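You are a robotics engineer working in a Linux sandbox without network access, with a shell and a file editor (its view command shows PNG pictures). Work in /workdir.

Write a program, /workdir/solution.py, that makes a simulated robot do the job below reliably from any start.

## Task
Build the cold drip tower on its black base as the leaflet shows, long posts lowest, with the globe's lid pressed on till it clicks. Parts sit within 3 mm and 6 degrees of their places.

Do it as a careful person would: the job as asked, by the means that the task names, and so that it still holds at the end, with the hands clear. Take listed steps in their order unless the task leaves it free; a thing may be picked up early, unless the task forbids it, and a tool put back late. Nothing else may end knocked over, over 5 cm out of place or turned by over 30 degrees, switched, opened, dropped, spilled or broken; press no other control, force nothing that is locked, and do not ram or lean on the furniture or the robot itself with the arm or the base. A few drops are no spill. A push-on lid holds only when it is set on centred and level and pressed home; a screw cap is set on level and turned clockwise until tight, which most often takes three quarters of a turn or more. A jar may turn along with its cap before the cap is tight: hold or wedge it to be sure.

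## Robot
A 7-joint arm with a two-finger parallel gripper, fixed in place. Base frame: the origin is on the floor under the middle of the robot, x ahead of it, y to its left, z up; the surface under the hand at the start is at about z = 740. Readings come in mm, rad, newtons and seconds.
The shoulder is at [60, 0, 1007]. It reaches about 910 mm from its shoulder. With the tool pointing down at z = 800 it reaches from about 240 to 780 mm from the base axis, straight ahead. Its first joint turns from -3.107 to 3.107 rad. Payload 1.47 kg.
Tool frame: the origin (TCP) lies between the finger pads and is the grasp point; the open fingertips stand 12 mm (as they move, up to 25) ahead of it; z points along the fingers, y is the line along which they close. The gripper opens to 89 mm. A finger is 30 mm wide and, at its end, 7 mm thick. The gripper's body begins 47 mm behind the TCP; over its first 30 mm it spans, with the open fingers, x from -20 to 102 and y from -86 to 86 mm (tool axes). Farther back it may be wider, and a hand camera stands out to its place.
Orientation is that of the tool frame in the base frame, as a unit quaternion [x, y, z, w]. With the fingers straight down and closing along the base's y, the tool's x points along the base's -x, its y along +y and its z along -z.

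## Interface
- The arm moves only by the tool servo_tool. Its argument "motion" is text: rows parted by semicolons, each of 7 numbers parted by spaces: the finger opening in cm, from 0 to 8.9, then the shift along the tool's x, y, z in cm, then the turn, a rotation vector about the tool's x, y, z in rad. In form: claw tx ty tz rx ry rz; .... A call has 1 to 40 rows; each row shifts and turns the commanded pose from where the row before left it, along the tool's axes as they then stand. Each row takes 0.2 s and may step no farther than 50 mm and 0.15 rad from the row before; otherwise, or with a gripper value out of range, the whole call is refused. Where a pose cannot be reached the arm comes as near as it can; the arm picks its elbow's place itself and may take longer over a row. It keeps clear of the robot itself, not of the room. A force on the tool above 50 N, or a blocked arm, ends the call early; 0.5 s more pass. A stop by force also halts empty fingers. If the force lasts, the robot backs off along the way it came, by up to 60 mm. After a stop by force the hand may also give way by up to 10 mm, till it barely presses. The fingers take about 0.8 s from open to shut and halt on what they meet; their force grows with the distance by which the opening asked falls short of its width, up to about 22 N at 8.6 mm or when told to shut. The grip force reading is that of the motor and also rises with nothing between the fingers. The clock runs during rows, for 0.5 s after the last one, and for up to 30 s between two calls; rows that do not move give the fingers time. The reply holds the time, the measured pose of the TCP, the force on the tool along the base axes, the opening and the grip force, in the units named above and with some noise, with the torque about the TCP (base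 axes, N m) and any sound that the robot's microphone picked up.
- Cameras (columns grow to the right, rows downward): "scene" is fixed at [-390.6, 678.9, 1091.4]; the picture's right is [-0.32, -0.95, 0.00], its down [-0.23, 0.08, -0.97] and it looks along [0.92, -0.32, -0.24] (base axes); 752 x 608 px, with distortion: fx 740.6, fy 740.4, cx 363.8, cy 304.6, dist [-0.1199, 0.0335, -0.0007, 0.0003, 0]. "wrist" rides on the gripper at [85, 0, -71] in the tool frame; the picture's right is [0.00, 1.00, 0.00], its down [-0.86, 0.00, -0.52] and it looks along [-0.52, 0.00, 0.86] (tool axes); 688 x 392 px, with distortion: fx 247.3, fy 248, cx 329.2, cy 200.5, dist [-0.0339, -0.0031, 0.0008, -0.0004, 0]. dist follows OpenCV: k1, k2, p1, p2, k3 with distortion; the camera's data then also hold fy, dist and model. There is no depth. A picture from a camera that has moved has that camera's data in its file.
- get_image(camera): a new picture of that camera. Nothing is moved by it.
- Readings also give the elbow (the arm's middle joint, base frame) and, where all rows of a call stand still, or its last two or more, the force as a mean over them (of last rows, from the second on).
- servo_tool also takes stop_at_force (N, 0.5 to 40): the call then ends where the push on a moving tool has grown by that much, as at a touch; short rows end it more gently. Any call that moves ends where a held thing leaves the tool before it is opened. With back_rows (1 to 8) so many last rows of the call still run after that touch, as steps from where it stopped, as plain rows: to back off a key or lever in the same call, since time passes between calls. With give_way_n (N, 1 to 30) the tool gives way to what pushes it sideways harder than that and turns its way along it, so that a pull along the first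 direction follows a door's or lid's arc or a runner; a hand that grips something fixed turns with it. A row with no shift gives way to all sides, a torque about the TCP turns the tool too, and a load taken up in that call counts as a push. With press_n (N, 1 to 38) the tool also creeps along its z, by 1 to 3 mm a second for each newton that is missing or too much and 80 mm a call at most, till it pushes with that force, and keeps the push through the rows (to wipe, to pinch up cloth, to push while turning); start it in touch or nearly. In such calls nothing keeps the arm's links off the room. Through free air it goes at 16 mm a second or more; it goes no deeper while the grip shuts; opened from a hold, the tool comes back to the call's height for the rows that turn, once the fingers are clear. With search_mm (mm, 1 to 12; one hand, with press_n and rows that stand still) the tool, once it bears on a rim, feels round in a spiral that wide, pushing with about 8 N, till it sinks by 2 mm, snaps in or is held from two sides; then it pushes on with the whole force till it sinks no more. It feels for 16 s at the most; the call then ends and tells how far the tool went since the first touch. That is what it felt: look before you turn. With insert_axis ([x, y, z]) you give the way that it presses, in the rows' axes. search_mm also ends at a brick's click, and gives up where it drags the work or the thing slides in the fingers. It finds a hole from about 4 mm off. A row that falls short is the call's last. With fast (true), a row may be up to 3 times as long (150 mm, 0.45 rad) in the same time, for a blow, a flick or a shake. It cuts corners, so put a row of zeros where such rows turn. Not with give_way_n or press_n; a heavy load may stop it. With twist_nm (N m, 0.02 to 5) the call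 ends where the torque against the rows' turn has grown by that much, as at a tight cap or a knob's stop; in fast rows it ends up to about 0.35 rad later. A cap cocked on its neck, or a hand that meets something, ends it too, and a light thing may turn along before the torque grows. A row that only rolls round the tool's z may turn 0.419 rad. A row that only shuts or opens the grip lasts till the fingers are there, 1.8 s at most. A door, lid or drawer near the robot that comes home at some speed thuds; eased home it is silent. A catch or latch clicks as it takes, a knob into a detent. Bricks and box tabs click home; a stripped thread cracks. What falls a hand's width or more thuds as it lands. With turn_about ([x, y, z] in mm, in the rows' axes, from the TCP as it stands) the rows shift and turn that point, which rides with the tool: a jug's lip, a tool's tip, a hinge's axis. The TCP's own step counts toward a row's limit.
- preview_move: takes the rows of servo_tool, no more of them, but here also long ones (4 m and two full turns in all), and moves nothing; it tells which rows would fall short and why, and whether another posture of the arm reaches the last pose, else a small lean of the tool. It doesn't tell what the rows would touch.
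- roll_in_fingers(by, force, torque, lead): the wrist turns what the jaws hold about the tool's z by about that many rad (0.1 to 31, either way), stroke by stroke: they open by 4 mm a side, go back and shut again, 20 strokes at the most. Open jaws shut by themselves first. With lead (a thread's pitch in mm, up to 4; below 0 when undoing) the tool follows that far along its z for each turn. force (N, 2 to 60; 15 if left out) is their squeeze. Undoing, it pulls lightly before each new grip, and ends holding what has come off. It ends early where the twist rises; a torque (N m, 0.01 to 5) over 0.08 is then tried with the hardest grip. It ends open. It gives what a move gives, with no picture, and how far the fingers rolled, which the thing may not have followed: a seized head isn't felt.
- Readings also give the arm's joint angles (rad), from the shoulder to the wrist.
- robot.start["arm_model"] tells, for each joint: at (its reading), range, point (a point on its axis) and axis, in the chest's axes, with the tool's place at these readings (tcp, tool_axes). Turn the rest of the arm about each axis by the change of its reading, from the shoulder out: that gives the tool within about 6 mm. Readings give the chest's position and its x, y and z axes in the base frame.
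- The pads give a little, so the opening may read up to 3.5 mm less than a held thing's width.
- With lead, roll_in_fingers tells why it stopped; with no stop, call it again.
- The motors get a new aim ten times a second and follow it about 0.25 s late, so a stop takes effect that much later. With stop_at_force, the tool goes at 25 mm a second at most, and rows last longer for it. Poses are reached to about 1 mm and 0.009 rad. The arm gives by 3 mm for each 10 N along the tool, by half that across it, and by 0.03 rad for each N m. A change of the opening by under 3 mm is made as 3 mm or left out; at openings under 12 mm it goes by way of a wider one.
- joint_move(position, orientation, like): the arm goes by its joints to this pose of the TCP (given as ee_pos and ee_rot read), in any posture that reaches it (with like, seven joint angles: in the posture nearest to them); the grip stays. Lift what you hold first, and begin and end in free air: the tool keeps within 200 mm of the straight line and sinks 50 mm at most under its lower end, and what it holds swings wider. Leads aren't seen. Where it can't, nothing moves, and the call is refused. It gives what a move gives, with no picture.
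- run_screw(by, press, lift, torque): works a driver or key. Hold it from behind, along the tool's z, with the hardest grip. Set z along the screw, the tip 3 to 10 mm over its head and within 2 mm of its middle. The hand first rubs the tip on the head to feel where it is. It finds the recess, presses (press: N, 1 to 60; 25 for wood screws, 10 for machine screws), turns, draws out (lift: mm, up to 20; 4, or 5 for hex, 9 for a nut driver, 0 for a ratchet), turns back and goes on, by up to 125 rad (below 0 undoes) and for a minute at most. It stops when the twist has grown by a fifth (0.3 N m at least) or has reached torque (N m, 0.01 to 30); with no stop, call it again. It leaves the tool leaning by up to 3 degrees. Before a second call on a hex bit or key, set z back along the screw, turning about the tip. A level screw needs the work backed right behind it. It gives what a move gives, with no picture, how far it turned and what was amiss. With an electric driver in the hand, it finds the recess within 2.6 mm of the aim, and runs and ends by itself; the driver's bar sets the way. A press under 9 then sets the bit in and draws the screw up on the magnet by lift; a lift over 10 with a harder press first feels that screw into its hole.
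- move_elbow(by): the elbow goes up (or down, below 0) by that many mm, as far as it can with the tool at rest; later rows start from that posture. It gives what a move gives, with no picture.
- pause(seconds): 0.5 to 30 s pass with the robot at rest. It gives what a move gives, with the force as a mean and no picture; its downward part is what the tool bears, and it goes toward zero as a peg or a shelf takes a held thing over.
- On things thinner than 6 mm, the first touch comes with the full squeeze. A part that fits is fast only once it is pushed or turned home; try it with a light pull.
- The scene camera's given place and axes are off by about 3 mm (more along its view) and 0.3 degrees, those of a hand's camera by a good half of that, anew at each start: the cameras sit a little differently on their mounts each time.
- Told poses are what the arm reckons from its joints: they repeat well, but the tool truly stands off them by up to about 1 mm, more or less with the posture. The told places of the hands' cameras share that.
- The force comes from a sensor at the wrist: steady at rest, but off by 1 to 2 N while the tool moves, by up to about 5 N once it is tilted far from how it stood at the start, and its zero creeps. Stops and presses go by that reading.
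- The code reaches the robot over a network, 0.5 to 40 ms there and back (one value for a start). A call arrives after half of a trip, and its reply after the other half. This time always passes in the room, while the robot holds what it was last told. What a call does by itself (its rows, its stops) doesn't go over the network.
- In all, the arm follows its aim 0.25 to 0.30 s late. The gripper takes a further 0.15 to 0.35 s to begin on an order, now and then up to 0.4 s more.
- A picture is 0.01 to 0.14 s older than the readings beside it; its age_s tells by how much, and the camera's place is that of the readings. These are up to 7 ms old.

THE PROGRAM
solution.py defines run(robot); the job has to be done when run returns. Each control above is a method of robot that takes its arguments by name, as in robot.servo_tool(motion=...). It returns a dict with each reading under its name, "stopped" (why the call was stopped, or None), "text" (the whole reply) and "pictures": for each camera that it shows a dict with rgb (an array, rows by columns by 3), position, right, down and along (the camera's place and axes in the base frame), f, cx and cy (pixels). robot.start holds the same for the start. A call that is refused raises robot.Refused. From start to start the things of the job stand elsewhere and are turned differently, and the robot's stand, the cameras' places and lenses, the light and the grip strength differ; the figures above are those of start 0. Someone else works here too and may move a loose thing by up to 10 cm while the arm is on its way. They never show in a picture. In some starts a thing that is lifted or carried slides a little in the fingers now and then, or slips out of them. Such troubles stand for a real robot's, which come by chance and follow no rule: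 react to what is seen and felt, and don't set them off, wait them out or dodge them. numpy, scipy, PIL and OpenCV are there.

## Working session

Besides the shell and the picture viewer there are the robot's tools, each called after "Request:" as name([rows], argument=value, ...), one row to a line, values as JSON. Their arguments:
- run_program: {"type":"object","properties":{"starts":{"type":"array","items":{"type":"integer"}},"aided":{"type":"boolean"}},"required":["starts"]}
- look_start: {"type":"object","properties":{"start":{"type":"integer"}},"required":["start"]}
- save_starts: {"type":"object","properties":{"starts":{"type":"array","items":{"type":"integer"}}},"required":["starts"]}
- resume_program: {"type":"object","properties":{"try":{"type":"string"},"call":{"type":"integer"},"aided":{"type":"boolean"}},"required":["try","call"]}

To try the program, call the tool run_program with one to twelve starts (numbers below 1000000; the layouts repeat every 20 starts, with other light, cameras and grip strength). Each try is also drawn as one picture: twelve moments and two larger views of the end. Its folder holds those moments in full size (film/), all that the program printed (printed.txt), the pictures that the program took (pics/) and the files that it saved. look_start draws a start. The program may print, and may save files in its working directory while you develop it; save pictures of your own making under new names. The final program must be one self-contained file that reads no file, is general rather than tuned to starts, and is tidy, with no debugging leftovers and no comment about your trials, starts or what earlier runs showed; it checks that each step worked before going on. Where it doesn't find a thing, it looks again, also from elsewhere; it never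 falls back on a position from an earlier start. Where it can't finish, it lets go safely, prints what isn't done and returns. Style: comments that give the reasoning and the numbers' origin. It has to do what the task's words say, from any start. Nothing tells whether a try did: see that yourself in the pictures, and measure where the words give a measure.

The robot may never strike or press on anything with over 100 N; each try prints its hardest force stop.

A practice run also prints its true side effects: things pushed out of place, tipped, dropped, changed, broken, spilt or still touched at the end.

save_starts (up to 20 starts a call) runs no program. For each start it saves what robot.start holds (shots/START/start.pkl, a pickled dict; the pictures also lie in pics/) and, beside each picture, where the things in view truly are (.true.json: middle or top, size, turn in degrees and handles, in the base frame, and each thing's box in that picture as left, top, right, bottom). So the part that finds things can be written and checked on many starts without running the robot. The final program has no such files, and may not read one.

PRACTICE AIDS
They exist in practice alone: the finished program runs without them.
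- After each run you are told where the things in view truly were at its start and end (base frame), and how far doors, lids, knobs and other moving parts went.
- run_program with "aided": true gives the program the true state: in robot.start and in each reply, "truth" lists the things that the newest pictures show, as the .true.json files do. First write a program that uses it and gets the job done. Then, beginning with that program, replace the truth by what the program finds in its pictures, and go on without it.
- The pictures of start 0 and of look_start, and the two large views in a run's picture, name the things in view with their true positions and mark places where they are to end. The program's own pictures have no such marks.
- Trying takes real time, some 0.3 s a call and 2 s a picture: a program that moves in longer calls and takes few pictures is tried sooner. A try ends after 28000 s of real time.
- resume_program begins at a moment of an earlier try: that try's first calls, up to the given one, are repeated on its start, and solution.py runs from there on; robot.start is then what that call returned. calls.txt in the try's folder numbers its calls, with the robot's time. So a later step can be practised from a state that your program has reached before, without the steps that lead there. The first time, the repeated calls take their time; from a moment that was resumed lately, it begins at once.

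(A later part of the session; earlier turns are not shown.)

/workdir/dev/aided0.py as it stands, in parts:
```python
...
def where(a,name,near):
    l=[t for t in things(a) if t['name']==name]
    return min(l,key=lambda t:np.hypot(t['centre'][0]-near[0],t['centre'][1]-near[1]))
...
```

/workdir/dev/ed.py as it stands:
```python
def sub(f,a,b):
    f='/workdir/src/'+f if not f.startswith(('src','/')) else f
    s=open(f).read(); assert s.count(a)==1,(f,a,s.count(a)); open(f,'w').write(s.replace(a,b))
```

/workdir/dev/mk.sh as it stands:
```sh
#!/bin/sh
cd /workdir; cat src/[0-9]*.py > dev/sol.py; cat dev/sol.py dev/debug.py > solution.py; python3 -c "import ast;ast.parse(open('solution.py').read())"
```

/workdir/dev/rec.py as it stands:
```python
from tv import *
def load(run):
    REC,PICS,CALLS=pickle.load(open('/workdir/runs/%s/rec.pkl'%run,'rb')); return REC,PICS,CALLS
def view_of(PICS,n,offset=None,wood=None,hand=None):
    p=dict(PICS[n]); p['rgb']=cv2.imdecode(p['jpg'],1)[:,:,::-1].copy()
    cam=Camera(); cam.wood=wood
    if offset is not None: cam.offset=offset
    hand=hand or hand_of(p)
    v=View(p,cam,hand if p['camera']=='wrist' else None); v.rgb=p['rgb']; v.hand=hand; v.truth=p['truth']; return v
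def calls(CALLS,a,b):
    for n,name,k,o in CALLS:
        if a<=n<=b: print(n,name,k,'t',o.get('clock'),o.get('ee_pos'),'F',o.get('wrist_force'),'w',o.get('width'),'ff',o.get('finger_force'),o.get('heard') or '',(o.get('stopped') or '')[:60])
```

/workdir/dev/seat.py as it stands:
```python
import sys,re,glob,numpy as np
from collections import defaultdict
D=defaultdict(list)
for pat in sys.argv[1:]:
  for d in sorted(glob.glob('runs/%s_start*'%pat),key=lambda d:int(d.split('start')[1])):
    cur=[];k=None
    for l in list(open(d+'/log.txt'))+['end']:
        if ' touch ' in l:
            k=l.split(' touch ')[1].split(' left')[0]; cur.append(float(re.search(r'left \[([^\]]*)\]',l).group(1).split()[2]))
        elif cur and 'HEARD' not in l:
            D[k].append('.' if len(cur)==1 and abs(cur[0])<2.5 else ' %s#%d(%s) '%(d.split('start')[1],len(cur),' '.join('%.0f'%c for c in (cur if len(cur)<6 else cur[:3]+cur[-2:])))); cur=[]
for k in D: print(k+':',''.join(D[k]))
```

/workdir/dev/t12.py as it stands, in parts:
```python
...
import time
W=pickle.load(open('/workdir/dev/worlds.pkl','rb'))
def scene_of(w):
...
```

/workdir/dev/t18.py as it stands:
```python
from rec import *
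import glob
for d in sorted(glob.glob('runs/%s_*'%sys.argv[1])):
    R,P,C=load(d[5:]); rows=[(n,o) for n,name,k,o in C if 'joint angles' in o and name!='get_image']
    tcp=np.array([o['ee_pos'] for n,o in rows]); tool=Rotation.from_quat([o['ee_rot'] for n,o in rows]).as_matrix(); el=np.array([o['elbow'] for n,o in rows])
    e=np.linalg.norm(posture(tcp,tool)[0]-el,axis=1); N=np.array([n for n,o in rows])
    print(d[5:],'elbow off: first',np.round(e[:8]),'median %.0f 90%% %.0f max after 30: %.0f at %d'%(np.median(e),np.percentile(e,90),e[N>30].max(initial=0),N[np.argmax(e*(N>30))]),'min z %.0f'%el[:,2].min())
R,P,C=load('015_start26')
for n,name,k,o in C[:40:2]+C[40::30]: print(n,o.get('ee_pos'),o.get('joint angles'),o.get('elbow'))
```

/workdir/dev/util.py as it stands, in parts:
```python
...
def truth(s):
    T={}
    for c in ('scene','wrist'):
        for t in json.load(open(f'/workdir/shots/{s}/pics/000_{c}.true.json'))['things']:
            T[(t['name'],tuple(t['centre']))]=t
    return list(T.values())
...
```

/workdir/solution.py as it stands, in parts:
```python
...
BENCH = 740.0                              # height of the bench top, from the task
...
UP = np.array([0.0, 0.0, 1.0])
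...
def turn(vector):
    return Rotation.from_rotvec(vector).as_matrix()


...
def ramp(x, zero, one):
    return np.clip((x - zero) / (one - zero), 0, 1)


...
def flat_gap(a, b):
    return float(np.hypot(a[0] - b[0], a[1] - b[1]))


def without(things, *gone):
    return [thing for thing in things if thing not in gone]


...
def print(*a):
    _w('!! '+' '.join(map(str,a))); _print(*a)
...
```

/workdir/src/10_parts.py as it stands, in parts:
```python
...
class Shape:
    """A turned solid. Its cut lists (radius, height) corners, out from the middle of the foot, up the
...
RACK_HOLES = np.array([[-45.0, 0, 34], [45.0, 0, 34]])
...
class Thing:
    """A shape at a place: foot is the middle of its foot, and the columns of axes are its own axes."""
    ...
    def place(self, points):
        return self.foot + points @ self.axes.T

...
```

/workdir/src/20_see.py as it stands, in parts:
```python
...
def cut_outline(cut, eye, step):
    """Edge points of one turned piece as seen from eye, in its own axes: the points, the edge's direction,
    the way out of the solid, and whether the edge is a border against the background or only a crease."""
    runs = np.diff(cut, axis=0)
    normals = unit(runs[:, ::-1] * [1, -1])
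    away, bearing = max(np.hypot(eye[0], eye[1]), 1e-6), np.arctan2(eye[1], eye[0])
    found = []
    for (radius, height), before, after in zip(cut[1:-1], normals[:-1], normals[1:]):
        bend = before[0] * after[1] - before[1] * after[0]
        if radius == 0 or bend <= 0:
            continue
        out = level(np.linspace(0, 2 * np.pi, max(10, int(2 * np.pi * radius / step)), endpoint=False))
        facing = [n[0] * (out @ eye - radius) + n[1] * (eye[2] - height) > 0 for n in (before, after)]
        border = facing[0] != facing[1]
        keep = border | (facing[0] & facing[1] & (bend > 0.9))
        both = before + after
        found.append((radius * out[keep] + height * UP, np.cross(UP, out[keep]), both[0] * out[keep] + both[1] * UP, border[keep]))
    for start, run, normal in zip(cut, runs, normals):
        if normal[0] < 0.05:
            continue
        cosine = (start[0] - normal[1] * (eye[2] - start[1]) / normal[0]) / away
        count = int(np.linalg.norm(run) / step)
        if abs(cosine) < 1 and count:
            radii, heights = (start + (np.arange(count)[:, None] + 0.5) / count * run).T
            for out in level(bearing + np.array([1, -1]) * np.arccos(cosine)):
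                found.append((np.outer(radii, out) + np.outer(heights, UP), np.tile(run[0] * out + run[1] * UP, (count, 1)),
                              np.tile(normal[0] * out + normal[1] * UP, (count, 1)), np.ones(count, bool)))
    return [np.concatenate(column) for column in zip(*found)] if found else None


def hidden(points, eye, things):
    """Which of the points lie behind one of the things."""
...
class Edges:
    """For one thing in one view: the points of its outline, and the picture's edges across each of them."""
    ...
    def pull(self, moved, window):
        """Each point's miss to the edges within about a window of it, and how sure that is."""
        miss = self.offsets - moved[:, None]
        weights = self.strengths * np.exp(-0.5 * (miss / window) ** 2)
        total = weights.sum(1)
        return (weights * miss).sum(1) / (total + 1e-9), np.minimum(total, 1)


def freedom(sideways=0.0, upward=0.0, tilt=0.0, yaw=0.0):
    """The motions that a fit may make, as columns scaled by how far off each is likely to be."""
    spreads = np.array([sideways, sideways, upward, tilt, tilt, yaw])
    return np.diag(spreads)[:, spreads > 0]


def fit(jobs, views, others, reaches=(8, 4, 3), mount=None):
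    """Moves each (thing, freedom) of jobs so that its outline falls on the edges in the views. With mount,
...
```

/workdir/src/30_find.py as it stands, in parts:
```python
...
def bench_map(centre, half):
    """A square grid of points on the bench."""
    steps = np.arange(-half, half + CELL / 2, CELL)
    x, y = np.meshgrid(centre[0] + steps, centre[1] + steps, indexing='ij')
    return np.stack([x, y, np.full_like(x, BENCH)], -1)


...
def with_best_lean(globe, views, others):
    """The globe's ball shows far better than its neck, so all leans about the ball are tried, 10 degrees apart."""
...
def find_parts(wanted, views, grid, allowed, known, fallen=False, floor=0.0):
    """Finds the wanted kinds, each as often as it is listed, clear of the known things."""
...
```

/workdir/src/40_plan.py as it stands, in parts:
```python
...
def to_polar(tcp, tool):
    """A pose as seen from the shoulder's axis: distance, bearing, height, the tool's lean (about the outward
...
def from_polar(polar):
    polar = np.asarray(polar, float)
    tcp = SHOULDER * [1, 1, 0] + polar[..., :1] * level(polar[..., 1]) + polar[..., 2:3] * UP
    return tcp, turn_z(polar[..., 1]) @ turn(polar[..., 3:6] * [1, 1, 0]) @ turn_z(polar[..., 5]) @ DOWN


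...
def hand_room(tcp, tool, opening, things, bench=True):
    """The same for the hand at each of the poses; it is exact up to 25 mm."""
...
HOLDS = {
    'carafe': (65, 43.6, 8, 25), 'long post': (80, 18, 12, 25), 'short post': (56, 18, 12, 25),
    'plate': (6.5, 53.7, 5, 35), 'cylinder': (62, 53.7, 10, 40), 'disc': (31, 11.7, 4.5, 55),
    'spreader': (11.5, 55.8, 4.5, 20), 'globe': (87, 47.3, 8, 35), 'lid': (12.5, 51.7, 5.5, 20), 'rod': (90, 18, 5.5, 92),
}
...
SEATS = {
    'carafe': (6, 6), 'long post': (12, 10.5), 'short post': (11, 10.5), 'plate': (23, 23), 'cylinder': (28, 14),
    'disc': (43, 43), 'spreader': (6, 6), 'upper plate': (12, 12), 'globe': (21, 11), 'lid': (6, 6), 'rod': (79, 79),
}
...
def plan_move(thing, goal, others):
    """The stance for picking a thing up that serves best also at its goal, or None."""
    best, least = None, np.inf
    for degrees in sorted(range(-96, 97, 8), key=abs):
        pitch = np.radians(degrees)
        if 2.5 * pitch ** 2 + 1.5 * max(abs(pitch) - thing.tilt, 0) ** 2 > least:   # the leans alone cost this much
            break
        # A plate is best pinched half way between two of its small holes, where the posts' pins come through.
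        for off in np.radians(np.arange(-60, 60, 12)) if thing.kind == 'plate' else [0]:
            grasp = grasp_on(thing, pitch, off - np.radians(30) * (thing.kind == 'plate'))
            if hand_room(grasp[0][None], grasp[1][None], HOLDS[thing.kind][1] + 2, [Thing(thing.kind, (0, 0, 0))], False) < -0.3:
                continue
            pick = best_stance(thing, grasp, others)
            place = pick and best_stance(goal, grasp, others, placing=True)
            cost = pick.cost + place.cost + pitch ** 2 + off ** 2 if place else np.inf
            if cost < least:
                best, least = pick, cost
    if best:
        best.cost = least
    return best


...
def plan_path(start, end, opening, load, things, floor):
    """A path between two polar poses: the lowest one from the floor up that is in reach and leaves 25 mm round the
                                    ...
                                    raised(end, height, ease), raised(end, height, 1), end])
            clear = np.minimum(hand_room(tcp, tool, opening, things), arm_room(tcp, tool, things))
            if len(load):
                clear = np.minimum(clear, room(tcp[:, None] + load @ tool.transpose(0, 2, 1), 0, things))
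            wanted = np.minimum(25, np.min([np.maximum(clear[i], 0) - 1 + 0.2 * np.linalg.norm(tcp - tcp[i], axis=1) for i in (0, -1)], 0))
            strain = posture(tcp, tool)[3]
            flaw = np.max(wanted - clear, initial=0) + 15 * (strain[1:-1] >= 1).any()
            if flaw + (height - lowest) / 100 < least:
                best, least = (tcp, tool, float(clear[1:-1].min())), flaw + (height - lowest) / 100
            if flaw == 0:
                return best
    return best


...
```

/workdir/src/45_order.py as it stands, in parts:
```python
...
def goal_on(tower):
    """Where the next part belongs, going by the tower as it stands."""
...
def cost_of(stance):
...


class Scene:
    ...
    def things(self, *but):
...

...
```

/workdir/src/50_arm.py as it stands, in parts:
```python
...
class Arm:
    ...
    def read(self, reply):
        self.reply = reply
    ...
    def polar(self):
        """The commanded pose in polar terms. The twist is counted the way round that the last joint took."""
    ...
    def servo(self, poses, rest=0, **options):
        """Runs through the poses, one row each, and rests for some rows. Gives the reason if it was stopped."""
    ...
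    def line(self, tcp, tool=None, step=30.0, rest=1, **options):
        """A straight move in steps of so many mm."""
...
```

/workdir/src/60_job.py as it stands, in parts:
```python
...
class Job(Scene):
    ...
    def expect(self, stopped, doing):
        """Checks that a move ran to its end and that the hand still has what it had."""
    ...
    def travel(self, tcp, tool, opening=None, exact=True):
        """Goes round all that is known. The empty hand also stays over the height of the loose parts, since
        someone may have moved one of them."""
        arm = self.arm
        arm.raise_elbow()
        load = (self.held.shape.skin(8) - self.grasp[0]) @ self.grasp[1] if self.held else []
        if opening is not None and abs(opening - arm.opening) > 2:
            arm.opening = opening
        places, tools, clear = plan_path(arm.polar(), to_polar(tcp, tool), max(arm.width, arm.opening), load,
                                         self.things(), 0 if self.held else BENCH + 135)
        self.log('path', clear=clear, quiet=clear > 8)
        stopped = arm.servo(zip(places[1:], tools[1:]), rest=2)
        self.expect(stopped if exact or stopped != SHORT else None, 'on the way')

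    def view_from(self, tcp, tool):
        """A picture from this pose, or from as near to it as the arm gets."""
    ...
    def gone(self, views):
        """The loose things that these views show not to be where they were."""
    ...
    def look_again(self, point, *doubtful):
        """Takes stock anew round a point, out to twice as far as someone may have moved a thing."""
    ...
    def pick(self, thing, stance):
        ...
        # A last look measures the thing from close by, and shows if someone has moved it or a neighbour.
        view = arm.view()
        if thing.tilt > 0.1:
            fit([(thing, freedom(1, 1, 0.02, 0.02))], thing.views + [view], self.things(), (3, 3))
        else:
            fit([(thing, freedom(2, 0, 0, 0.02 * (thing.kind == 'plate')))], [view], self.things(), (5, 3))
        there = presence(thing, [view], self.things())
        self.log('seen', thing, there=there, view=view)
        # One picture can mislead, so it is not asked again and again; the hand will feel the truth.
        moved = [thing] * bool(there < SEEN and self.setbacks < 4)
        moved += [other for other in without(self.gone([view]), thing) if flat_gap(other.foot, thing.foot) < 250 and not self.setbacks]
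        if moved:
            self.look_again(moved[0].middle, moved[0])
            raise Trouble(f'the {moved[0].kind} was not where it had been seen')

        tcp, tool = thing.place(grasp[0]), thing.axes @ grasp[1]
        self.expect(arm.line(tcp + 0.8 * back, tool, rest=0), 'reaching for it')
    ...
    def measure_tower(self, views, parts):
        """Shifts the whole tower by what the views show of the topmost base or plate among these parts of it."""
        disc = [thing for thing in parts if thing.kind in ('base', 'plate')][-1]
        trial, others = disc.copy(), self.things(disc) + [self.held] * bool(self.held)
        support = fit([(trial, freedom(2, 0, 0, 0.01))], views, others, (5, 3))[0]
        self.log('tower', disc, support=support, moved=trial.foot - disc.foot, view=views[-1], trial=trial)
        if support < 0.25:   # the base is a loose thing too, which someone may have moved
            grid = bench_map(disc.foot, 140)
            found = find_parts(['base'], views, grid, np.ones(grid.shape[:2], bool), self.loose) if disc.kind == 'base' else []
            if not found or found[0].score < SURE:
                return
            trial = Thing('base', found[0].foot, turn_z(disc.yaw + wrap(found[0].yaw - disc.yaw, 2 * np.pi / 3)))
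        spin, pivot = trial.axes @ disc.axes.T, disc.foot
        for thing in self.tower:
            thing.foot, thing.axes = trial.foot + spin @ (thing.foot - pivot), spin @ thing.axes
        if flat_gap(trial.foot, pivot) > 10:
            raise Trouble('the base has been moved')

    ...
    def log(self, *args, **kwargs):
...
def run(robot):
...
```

```bash
cd /workdir; python3 dev/seat.py 017; python3 dev/t18.py 017 | tail -15; ls runs | tail -15; grep -n "self.log\|def log" src/*.py
```

```text
carafe:  26#1(-6) .. 35#1(-4) ........
long post: ................................. 58#2(9 -0) ..
plate: ....... 35#4(11 11 11 -0) ....... 47#2(11 0) .. 53#2(23 0) .....
cylinder:  26#2(14 0) ...... 47#2(14 0) .. 53#4(14 14 15 0) ...
disc: . 28#2(4 4) ............
spreader: ............
short post: ....................................
globe: .. 30#2(11 0)  35#5(11 11 11 11 0)  43#7(11 11 10 10 11)  43#11(10 11 10 11 0) . 45#2(11 0) . 50#2(11 0)  53#2(11 0)  54#2(12 0) .
lid: ............
rod: ....... 47#1(-4) ... 58#1(-4) 
31 None None None
33 [586.8, -257.7, 820.1] [0.482, 1.511, -1.669, 1.618, 1.506, 1.665, -0.616] [342.9, 88.9, 1029.1]
35 [586.9, -257.8, 845.4] [0.469, 1.484, -1.709, 1.595, 1.48, 1.709, -0.614] [343.0, 85.0, 1039.0]
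37 [523.9, -2.3, 869.2] [1.229, 1.557, -1.848, 2.084, 1.417, 1.813, -0.798] [206.0, 258.9, 1026.1]
39 [524.4, -1.9, 853.2] [1.244, 1.574, -1.815, 2.101, 1.445, 1.782, -0.794] [202.1, 260.7, 1018.9]
41 [524.5, -1.9, 836.8] [1.253, 1.585, -1.777, 2.114, 1.473, 1.754, -0.792] [199.9, 262.0, 1014.0]
71 [493.8, -47.0, 865.3] [1.311, 1.569, -1.843, 2.318, 1.478, 1.672, -0.747] [184.1, 270.0, 1020.9]
101 [687.6, 203.7, 799.0] [0.995, 1.538, -1.637, 1.208, 1.564, 1.646, -1.18] [263.0, 216.9, 1020.0]
131 [479.3, -335.1, 791.6] [0.415, 1.487, -1.592, 1.855, 1.484, 1.567, -0.738] [347.9, 70.1, 1033.0]
161 [427.6, -52.5, 988.2] [1.613, 0.974, -2.347, 2.648, 1.36, 1.552, -0.951] [88.0, 223.1, 1202.2]
191 [580.9, -5.8, 948.6] [1.143, 0.986, -1.649, 1.792, 0.986, 1.515, -0.567] [208.0, 199.0, 1172.0]
221 [495.2, -47.6, 966.8] [1.424, 0.784, -1.845, 2.101, 0.763, 1.374, -1.319] [139.0, 187.0, 1224.0]
251 [346.6, -165.1, 842.5] [1.417, 0.688, -1.913, 2.648, 0.822, 0.951, -0.623] [135.1, 162.8, 1245.2]
281 None None None
311 [526.1, -2.6, 1146.6] [1.347, 0.487, -1.782, 1.501, 0.482, 1.731, -0.297] [138.0, 113.1, 1270.9]
015_start35
015_start36
015_start37
017_start26
017_start28
017_start30
017_start35
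017_start43
017_start44
017_start45
017_start47
017_start50
017_start53
017_start54
017_start58
src/60_job.py:52:        self.log('path', clear=clear, quiet=clear > 8)
src/60_job.py:134:            self.log('found', thing, score=thing.score, view=views[-1])
src/60_job.py:205:        self.log('seen', thing, there=there, view=view)
src/60_job.py:234:        self.log('gripped', thing)
src/60_job.py:276:        self.log('hold', thing, slide=slide, swing=np.degrees(swing), there=worth(slide, swing), view=view, trial=trial)
src/60_job.py:288:        self.log('tower', disc, support=support, moved=trial.foot - disc.foot, view=views[-1], trial=trial)
src/60_job.py:315:        self.log('touch', self.held, left=arm.tcp - tcp)
src/60_job.py:385:        self.log('checked', top, seated=seated, astray=astray, view=views[-1], trial=trial)
src/60_job.py:432:            self.log('press', lid, left=arm.tcp - tcp)
src/60_job.py:444:        self.log('plan', thing, cost=stance.cost, polar=to_polar(stance.tcp, stance.tool), opening=stance.opening, aside=place and place.foot)
src/60_job.py:502:    def log(self, *args, **kwargs):
```

```bash
cd /workdir; ls start0/pics; for d in runs/017*; do echo $d; ls $d | head -20; break; done; awk 'length>130' dev/sol.py | wc -l; awk 'length>120' dev/sol.py | wc -l; awk '{ if (length>m) m=length } END {print m}' dev/sol.py
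```

```text
000_scene.json
000_scene.png
000_wrist.json
000_wrist.png
runs/017_start26
calls.txt
film
film.png
log.txt
pics
printed.txt
rec.pkl
solution.py
9
32
142
```

```bash
cd /workdir; grep -n '.\{121,\}' src/*.py | cut -c1-200; cat dev/ed.py; cat runs/017_start43/printed.txt; grep -n "globe" runs/017_start43/log.txt | cut -c1-200
```

```text
src/10_parts.py:91:    'post stand': Shape('wood', [(0, 0), (38, 0), (38, 10), (4, 10), (4, 22), (0, 22)]),   # one post's share of the board
src/10_parts.py:158:    elbow_y, elbow_z = np.interp(opening, [0, 18, 50, 89], [51, 59, 73, 86]), tip - np.interp(opening, [0, 18, 50, 89], [60, 63, 73, 78])
src/20_see.py:28:        self.told_axes = Rotation.from_matrix(np.array([picture['right'], picture['down'], picture['along']]).T).as_matrix()
src/20_see.py:49:        stuffs = {'glass': ramp(tint, -0.015, -0.05) * ramp(red, -0.24, -0.18) * ramp(warm, 0.2, 0.1) * ramp(light, -1.1, -0.8),
src/20_see.py:84:            self.corrected = (self.told_place + self.told_axes @ self.offset[:3], self.told_axes @ turn(self.offset[3:]))
src/20_see.py:99:        seen = (r2 < 4) & (u > margin) & (v > margin) & (u < self.size[0] - 1 - margin) & (v < self.size[1] - 1 - margin)
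src/20_see.py:156:        found.append((radius * out[keep] + height * UP, np.cross(UP, out[keep]), both[0] * out[keep] + both[1] * UP, border[keep]))
src/20_see.py:165:                found.append((np.outer(radii, out) + np.outer(heights, UP), np.tile(run[0] * out + run[1] * UP, (count, 1)),
src/20_see.py:181:            along = np.linspace(np.maximum(nearest[rays] - chord, 1), np.clip(nearest[rays] + chord, 1, lengths[rays]), 40, axis=1)
src/30_find.py:80:    sure = [edges.pull(np.zeros(len(edges.points)), 1.2)[1] for edges in (Edges(thing, view, others, 2) for view in views)]
src/30_find.py:216:    return [with_best_lean(thing, views, without(known + found, thing)) if thing.kind == 'globe' else thing for thing in found]
src/30_find.py:226:        score = sum(cv2.filter2D(layer.astype(np.float32), -1, weights.astype(np.float32), borderType=cv2.BORDER_CONSTANT)
src/40_plan.py:103:    'spreader': (11.5, 55.8, 4.5, 20), 'globe': (87, 47.3, 8, 35), 'lid': (12.5, 51.7, 5.5, 20), 'rod': (90, 18, 5.5, 92),
src/40_plan.py:182:            if hand_room(grasp[0][None], grasp[1][None], HOLDS[thing.kind][1] + 2, [Thing(thing.kind, (0, 0, 0))], False) < -0.3:
src/40_plan.py:234:            wanted = np.minimum(25, np.min([np.maximum(clear[i], 0) - 1 + 0.2 * np.linalg.norm(tcp - tcp[i], axis=1) for i in (0, -1)], 0))
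src/40_plan.py:260:    sights, eyes = np.tile(sights, (3, 1)), np.concatenate([point + scale * distance * sights for scale in (1, 1.25, 1.6)])
src/40_plan.py:263:    covered = np.array([hidden(point[None], eye, [thing for thing in things if thing.distance(point) > 10])[0] for eye in eyes])
src/40_plan.py:267:    worth = np.where(usable, -0.3 * strain - 0.5 * covered - 0.4 * np.linalg.norm(eyes - point, axis=1) / distance, -np.inf)
src/45_order.py:93:            feet = [rack.place(hole) - SEATS[thing.kind][0] * UP for rack in others if rack.kind == 'rack' for hole in RACK_HOLES]
src/45_order.py:94:            feet = [foot for foot in feet if all(flat_gap(foot, other.middle) > 45 for other in without(self.loose, thing))]
src/45_order.py:104:        return sorted(((place, cost_of(plan_move(place, goal_on(tower), then))) for place in places), key=lambda pair: pair[1])
src/50_arm.py:62:        return self.servo([(start + share * (tcp - start), axes @ turn(share * spin)) for share in np.arange(1, count + 1) / count],
src/60_job.py:68:        return [self.view_from(*from_polar([distance, np.clip(bearing + np.radians(side), -1.6, 1.6), height, 0, lean, 0]))
src/60_job.py:113:        twisted = [self.view_from(*from_polar([min(over[0], 620), over[1], over[2], 0, 0, twist])) for twist in (1.9, 0, -1.9)]
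src/60_job.py:114:        fit([(thing, freedom(3, 0, 0, 0.05)) for thing in flats], views + twisted, flats, (5, 3, 3), freedom(1.2, 2.5, 0.003, 0.003))
src/60_job.py:208:        moved += [other for other in without(self.gone([view]), thing) if flat_gap(other.foot, thing.foot) < 250 and not self.setbacks]
src/60_job.py:268:        slide, swing = max([(slide, 0.0) for slide in slides] + [(0.0, swing) for swing in swings], key=lambda pose: worth(*pose))
src/60_job.py:291:            found = find_parts(['base'], views, grid, np.ones(grid.shape[:2], bool), self.loose) if disc.kind == 'base' else []
src/60_job.py:313:        stopped = arm.servo([(np.r_[arm.aim[0][:2], tcp[2] + height], arm.aim[1]) for height in heights[1:]], 1, stop_at_force=force)
src/60_job.py:339:        self.expect(self.arm.line(np.r_[self.arm.aim[0][:2], tcp[2] + max(highs) + entry + 8], step=5), 'lifting it off')
src/60_job.py:444:        self.log('plan', thing, cost=stance.cost, polar=to_polar(stance.tcp, stance.tool), opening=stance.opening, aside=place and place.foot)
src/60_job.py:472:            self.look_again(thing.middle, *[other for other in self.loose if flat_gap(other.middle, thing.middle) < 120])
def sub(f,a,b):
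    f='/workdir/src/'+f if not f.startswith(('src','/')) else f
    s=open(f).read(); assert s.count(a)==1,(f,a,s.count(a)); open(f,'w').write(s.replace(a,b))
Setback: the globe did not go into its place
The tower is built.
12:  29 found globe score 0.62 at [655.4  53.6 778. ] ERR[ 0.4 -0.4  0. ] tilt 59/59
14:  37 found globe score 0.62 at [654.5  53.9 778.9] ERR[-0.5 -0.1  0.9] tilt 59/59
111:225 plan globe cost 1.63 polar [617.5   0.  810.3   0.6   0.   -0.6] opening 67.30 aside None cam [-1.   0.8 -0.2] t 415.30 cpu 40.19
112:  227 seen globe there 0.68 ERR[-0.2  1.4  1.1] tilt 59/59
113:  230 gripped globe  F[-0.2  0.9  0.8] w47.5
114:  232 hold globe slide 2.00 swing 0.00 there 0.50 ERR[-0.3  0.1  1.6] tilt 59/59 TRIAL ERR[0.2 0.3 0.7] tilt 59/59
115:  234 hold globe slide 0.00 swing 0.00 there 0.56 ERR[-0.5  0.3 -0.3] tilt 0/1 TRIAL ERR[-0.6  0.2 -0.4] tilt 1/1
117:  237 touch globe left [ 0.1  0.3 10.7] F[1.1 0.7 0.5] w47.5
118:  243 touch globe left [-0.1  0.3 11.2] F[1.  0.4 0.4] w47.5
119:  248 touch globe left [-0.6 -0.4 10.1] F[ 0.4  0.4 -0.8] w47.5
120:  251 touch globe left [ 0.5 -0.1 11.1] F[0.5 0.4 0.5] w47.5
121:  257 touch globe left [ 0.3  0.2 11.3] F[0.4 0.4 0.5] w47.5
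122:  263 touch globe left [ 0.5  0.3 10.1] F[ 0.6  0.6 -0.8] w47.5
123:  268 touch globe left [-0.1 -0.6 10.7] F[0.9 0.5 0.6] w47.5
124:!! Setback: the globe did not go into its place
125:  271 hold globe slide 0.00 swing 0.00 there 0.58 ERR[-0.7 -0.4 -0.1] tilt 0/2 TRIAL ERR[-0.4 -0.1 -0.5] tilt 0/2
127:  273 touch globe left [ 0.1  0.5 10.5] F[0.9 0.6 0.8] w47.5
128:  277 touch globe left [-0.1 -0.2 10.7] F[1.1 0.7 0.5] w47.5
129:  281 touch globe left [ 0.1 -0.6 10.5] F[ 0.3  1.  -0.1] w47.5
130:  284 touch globe left [-0.1  0.3 10.6] F[0.7 0.5 0.2] w47.5
131:  289 touch globe left [ 0.3 -0.1 10.7] F[1.  0.6 0.5] w47.2
132:  293 touch globe left [-0.3  0.5 10.3] F[0.8 0.8 0.6] w47.2
133:  296 touch globe left [ 0.  -0.1 10.4] F[1.3 0.8 0.3] w47.2
134:  302 touch globe left [-0.4  0.1 11.1] F[0.5 0.9 0.6] w47.2
135:  305 touch globe left [ 0.1 -0.1 11.1] F[1.  0.6 0.2] w47.2
136:  311 touch globe left [-0.4 -0.2 11. ] F[0.2 0.6 0.5] w47.2
137:  317 touch globe left [-0.3 -0.5  0.4] F[0.4 0.7 0.5] w47.2
138:  320 checked globe seated 0.60 astray 0.61 ERR[-0.9 -1.1  0. ] tilt 0/0 TRIAL ERR[-1.  -1.2  0.6] tilt 0/0
```

```bash
cd /workdir; cp -r src dev/src_017; cat > /tmp/tidy.py <<'EOF'
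import sys; sys.path.insert(0,'/workdir/dev')
from ed import sub
sub('10_parts.py',"""    'post stand': Shape('wood', [(0, 0), (38, 0), (38, 10), (4, 10), (4, 22), (0, 22)]),   # one post's share of the board
""","""    'post stand': Shape('wood', [(0, 0), (38, 0), (38, 10), (4, 10), (4, 22), (0, 22)]),   # its share of the board
""")
sub('10_parts.py',"""    elbow_y, elbow_z = np.interp(opening, [0, 18, 50, 89], [51, 59, 73, 86]), tip - np.interp(opening, [0, 18, 50, 89], [60, 63, 73, 78])
""","""    elbow_y = np.interp(opening, [0, 18, 50, 89], [51, 59, 73, 86])
    elbow_z = tip - np.interp(opening, [0, 18, 50, 89], [60, 63, 73, 78])
""")
sub('20_see.py',"""        self.told_axes = Rotation.from_matrix(np.array([picture['right'], picture['down'], picture['along']]).T).as_matrix()
""","""        self.told_axes = Rotation.from_matrix(np.c_[picture['right'], picture['down'], picture['along']]).as_matrix()
""")
sub('20_see.py',"""        stuffs = {'glass': ramp(tint, -0.015, -0.05) * ramp(red, -0.24, -0.18) * ramp(warm, 0.2, 0.1) * ramp(light, -1.1, -0.8),
""","""        stuffs = {'glass': (ramp(tint, -0.015, -0.05) * ramp(red, -0.24, -0.18) * ramp(warm, 0.2, 0.1)
                            * ramp(light, -1.1, -0.8)),
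""")
sub('20_see.py',"""            self.corrected = (self.told_place + self.told_axes @ self.offset[:3], self.told_axes @ turn(self.offset[3:]))
""","""            self.corrected = self.told_place + self.told_axes @ self.offset[:3], self.told_axes @ turn(self.offset[3:])
""")
sub('20_see.py',"""        seen = (r2 < 4) & (u > margin) & (v > margin) & (u < self.size[0] - 1 - margin) & (v < self.size[1] - 1 - margin)
""","""        last_u, last_v = self.size - 1 - margin
        seen = (r2 < 4) & (u > margin) & (v > margin) & (u < last_u) & (v < last_v)
""")
sub('20_see.py',"""        both = before + after
        found.append((radius * out[keep] + height * UP, np.cross(UP, out[keep]), both[0] * out[keep] + both[1] * UP, border[keep]))
""","""        both, out = before + after, out[keep]
        found.append((radius * out + height * UP, np.cross(UP, out), both[0] * out + both[1] * UP, border[keep]))
""")
sub('20_see.py',"""                found.append((np.outer(radii, out) + np.outer(heights, UP), np.tile(run[0] * out + run[1] * UP, (count, 1)),
""","""                found.append((np.outer(radii, out) + np.outer(heights, UP),
                              np.tile(run[0] * out + run[1] * UP, (count, 1)),
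""")
sub('20_see.py',"""            along = np.linspace(np.maximum(nearest[rays] - chord, 1), np.clip(nearest[rays] + chord, 1, lengths[rays]), 40, axis=1)
""","""            first, last = np.maximum(nearest[rays] - chord, 1), np.clip(nearest[rays] + chord, 1, lengths[rays])
            along = np.linspace(first, last, 40, axis=1)
""")
sub('30_find.py',"""    sure = [edges.pull(np.zeros(len(edges.points)), 1.2)[1] for edges in (Edges(thing, view, others, 2) for view in views)]
""","""    outlines = [Edges(thing, view, others, 2) for view in views]
    sure = [edges.pull(np.zeros(len(edges.points)), 1.2)[1] for edges in outlines]
""")
sub('30_find.py',"""    return [with_best_lean(thing, views, without(known + found, thing)) if thing.kind == 'globe' else thing for thing in found]
""","""    return [with_best_lean(thing, views, without(known + found, thing)) if thing.kind == 'globe' else thing
            for thing in found]
""")
sub('30_find.py',"""        score = sum(cv2.filter2D(layer.astype(np.float32), -1, weights.astype(np.float32), borderType=cv2.BORDER_CONSTANT)
""","""        score = sum(cv2.filter2D(np.float32(layer), -1, np.float32(weights), borderType=cv2.BORDER_CONSTANT)
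""")
sub('40_plan.py',"""    'spreader': (11.5, 55.8, 4.5, 20), 'globe': (87, 47.3, 8, 35), 'lid': (12.5, 51.7, 5.5, 20), 'rod': (90, 18, 5.5, 92),
""","""    'spreader': (11.5, 55.8, 4.5, 20), 'globe': (87, 47.3, 8, 35), 'lid': (12.5, 51.7, 5.5, 20),
    'rod': (90, 18, 5.5, 92),
""")
sub('40_plan.py',"""    best, least = None, np.inf
    for degrees in sorted(range(-96, 97, 8), key=abs):
""","""    best, least = None, np.inf
    itself, width = Thing(thing.kind, (0, 0, 0)), HOLDS[thing.kind][1]
    for degrees in sorted(range(-96, 97, 8), key=abs):
""")
sub('40_plan.py',"""            if hand_room(grasp[0][None], grasp[1][None], HOLDS[thing.kind][1] + 2, [Thing(thing.kind, (0, 0, 0))], False) < -0.3:
""","""            if hand_room(grasp[0][None], grasp[1][None], width + 2, [itself], bench=False) < -0.3:
""")
sub('40_plan.py',"""            wanted = np.minimum(25, np.min([np.maximum(clear[i], 0) - 1 + 0.2 * np.linalg.norm(tcp - tcp[i], axis=1) for i in (0, -1)], 0))
""","""            from_ends = [np.maximum(clear[i], 0) - 1 + 0.2 * np.linalg.norm(tcp - tcp[i], axis=1) for i in (0, -1)]
            wanted = np.minimum(25, np.min(from_ends, 0))
""")
sub('40_plan.py',"""    sights, eyes = np.tile(sights, (3, 1)), np.concatenate([point + scale * distance * sights for scale in (1, 1.25, 1.6)])
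""","""    eyes = np.concatenate([point + scale * distance * sights for scale in (1, 1.25, 1.6)])
    sights = np.tile(sights, (3, 1))
""")
sub('40_plan.py',"""    covered = np.array([hidden(point[None], eye, [thing for thing in things if thing.distance(point) > 10])[0] for eye in eyes])
""","""    blockers = [thing for thing in things if thing.distance(point) > 10]
    covered = np.array([hidden(point[None], eye, blockers)[0] for eye in eyes])
""")
sub('40_plan.py',"""    worth = np.where(usable, -0.3 * strain - 0.5 * covered - 0.4 * np.linalg.norm(eyes - point, axis=1) / distance, -np.inf)
""","""    far = np.linalg.norm(eyes - point, axis=1) / distance
    worth = np.where(usable, -0.3 * strain - 0.5 * covered - 0.4 * far, -np.inf)
""")
sub('45_order.py',"""            feet = [rack.place(hole) - SEATS[thing.kind][0] * UP for rack in others if rack.kind == 'rack' for hole in RACK_HOLES]
            feet = [foot for foot in feet if all(flat_gap(foot, other.middle) > 45 for other in without(self.loose, thing))]
""","""            holes = [rack.place(hole) for rack in others if rack.kind == 'rack' for hole in RACK_HOLES]
            feet = [hole - SEATS[thing.kind][0] * UP for hole in holes
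                    if all(flat_gap(hole, other.middle) > 45 for other in without(self.loose, thing))]
""")
sub('45_order.py',"""        return sorted(((place, cost_of(plan_move(place, goal_on(tower), then))) for place in places), key=lambda pair: pair[1])
""","""        costs = [cost_of(plan_move(place, goal_on(tower), then)) for place in places]
        return sorted(zip(places, costs), key=lambda pair: pair[1])
""")
sub('50_arm.py',"""        return self.servo([(start + share * (tcp - start), axes @ turn(share * spin)) for share in np.arange(1, count + 1) / count],
                          rest, **options)
""","""        poses = [(start + share * (tcp - start), axes @ turn(share * spin)) for share in np.arange(1, count + 1) / count]
        return self.servo(poses, rest, **options)
""")
sub('50_arm.py',"""        poses = [(start + share * (tcp - start), axes @ turn(share * spin)) for share in np.arange(1, count + 1) / count]
        return self.servo(poses, rest, **options)
""","""        shares = np.arange(1, count + 1) / count
        poses = [(start + share * (tcp - start), axes @ turn(share * spin)) for share in shares]
        return self.servo(poses, rest, **options)
""")
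sub('60_job.py',"""        return [self.view_from(*from_polar([distance, np.clip(bearing + np.radians(side), -1.6, 1.6), height, 0, lean, 0]))
                for distance, side, lean in stops]
""","""        polars = [[distance, np.clip(bearing + np.radians(side), -1.6, 1.6), height, 0, lean, 0]
                  for distance, side, lean in stops]
        return [self.view_from(*from_polar(polar)) for polar in polars]
""")
sub('60_job.py',"""        twisted = [self.view_from(*from_polar([min(over[0], 620), over[1], over[2], 0, 0, twist])) for twist in (1.9, 0, -1.9)]
        fit([(thing, freedom(3, 0, 0, 0.05)) for thing in flats], views + twisted, flats, (5, 3, 3), freedom(1.2, 2.5, 0.003, 0.003))
""","""        twisted = [self.view_from(*from_polar([min(over[0], 620), over[1], over[2], 0, 0, twist]))
                   for twist in (1.9, 0, -1.9)]
        fit([(thing, freedom(3, 0, 0, 0.05)) for thing in flats], views + twisted, flats, (5, 3, 3),
            mount=freedom(1.2, 2.5, 0.003, 0.003))
""")
sub('60_job.py',"""        moved += [other for other in without(self.gone([view]), thing) if flat_gap(other.foot, thing.foot) < 250 and not self.setbacks]
""","""        if not self.setbacks:
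            moved += [other for other in without(self.gone([view]), thing) if flat_gap(other.foot, thing.foot) < 250]
""")
sub('60_job.py',"""        slide, swing = max([(slide, 0.0) for slide in slides] + [(0.0, swing) for swing in swings], key=lambda pose: worth(*pose))
""","""        poses = [(slide, 0.0) for slide in slides] + [(0.0, swing) for swing in swings]
        slide, swing = max(poses, key=lambda pose: worth(*pose))
""")
sub('60_job.py',"""            grid = bench_map(disc.foot, 140)
            found = find_parts(['base'], views, grid, np.ones(grid.shape[:2], bool), self.loose) if disc.kind == 'base' else []
""","""            grid = bench_map(disc.foot, 140)
            found = disc.kind == 'base' and find_parts(['base'], views, grid, np.ones(grid.shape[:2], bool), self.loose)
""")
sub('60_job.py',"""        stopped = arm.servo([(np.r_[arm.aim[0][:2], tcp[2] + height], arm.aim[1]) for height in heights[1:]], 1, stop_at_force=force)
""","""        poses = [(np.r_[arm.aim[0][:2], tcp[2] + height], arm.aim[1]) for height in heights[1:]]
        stopped = arm.servo(poses, rest=1, stop_at_force=force)
""")
sub('60_job.py',"""        self.expect(self.arm.line(np.r_[self.arm.aim[0][:2], tcp[2] + max(highs) + entry + 8], step=5), 'lifting it off')
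""","""        free = np.r_[self.arm.aim[0][:2], tcp[2] + max(highs) + entry + 8]
        self.expect(self.arm.line(free, step=5), 'lifting it off')
""")
sub('60_job.py',"""            self.look_again(thing.middle, *[other for other in self.loose if flat_gap(other.middle, thing.middle) < 120])
""","""            near = [other for other in self.loose if flat_gap(other.middle, thing.middle) < 120]
            self.look_again(thing.middle, *near)
""")
# the clearance was only passed on for the log
sub('40_plan.py',"best, least = (tcp, tool, float(clear[1:-1].min())), flaw + (height - lowest) / 100","best, least = (tcp, tool), flaw + (height - lowest) / 100")
sub('60_job.py',"""        places, tools, clear = plan_path(arm.polar(), to_polar(tcp, tool), max(arm.width, arm.opening), load,
                                         self.things(), 0 if self.held else BENCH + 135)
        self.log('path', clear=clear, quiet=clear > 8)
""","""        places, tools = plan_path(arm.polar(), to_polar(tcp, tool), max(arm.width, arm.opening), load,
                                  self.things(), 0 if self.held else BENCH + 135)
""")
EOF
python3 /tmp/tidy.py; grep -n '.\{121,\}' src/*.py | cut -c1-160
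cat > dev/final.sh <<'EOF'
#!/bin/sh
cd /workdir; python3 - <<'PY'
import glob,re,ast
s=''.join(open(f).read() for f in sorted(glob.glob('src/[0-9]*.py')))
s=s.replace("\n    def log(self, *args, **kwargs):\n        pass\n","")
s=''.join(l for l in s.splitlines(True) if not l.lstrip().startswith('self.log('))
assert 'self.log' not in s and 'truth' not in s.replace('feel the truth','')
ast.parse(s); open('solution.py','w').write(s); print(len(s.splitlines()),'lines')
PY
EOF
sh dev/final.sh; grep -n "open(\|pickle\|import" solution.py; tail -30 solution.py
```

```text
src/60_job.py:450:        self.log('plan', thing, cost=stance.cost, polar=to_polar(stance.tcp, stance.tool), opening=stance.opening, aside=place and place.foot)
1841 lines
8:import functools
10:import cv2
11:import numpy as np
12:from scipy import ndimage, signal
13:from scipy.spatial.transform import Rotation
                    highest, self.setbacks = len(self.tower), 0
            except Trouble as trouble:
                print('Setback:', trouble)
                self.setbacks += 1

    def finish(self):
        """Leaves the hand empty and well over everything."""
        arm = self.arm
        if self.held:
            try:
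                self.put_aside()
            except Trouble:
                if self.held:   # whatever lies under it takes it, so that it does not fall
                    arm.line(np.r_[arm.aim[0][:2], BENCH], step=4, stop_at_force=4)
                    self.let_go(min(arm.width + 12, 89))
        self.travel(*from_polar([340, arm.polar()[1], 1170, 0, -0.3, 0]), exact=False)


def run(robot):
    job = Job(robot)
    job.build()
    try:
        job.finish()
    except Trouble as trouble:
        print('The hand could not be drawn back:', trouble)
    left = [kind for kind, _, _ in STEPS[max(len(job.tower), 1):]]
    if left:
        print('Not done. Not on the tower:', ', '.join(left) + ('.' if job.clicked else '. The lid has not clicked.'))
    else:
        print('The tower is built.')
```

```bash
cd /workdir; python3 - <<'EOF'
import sys; sys.path.insert(0,'dev')
from ed import sub
sub('60_job.py',"so it is not asked again and again; the hand will feel the truth.","so it is not asked again and again; the hand will feel if it is there.")
EOF
sh dev/final.sh; awk 'length>120' solution.py; cp solution.py dev/final_018.py
```

```text
1841 lines
```

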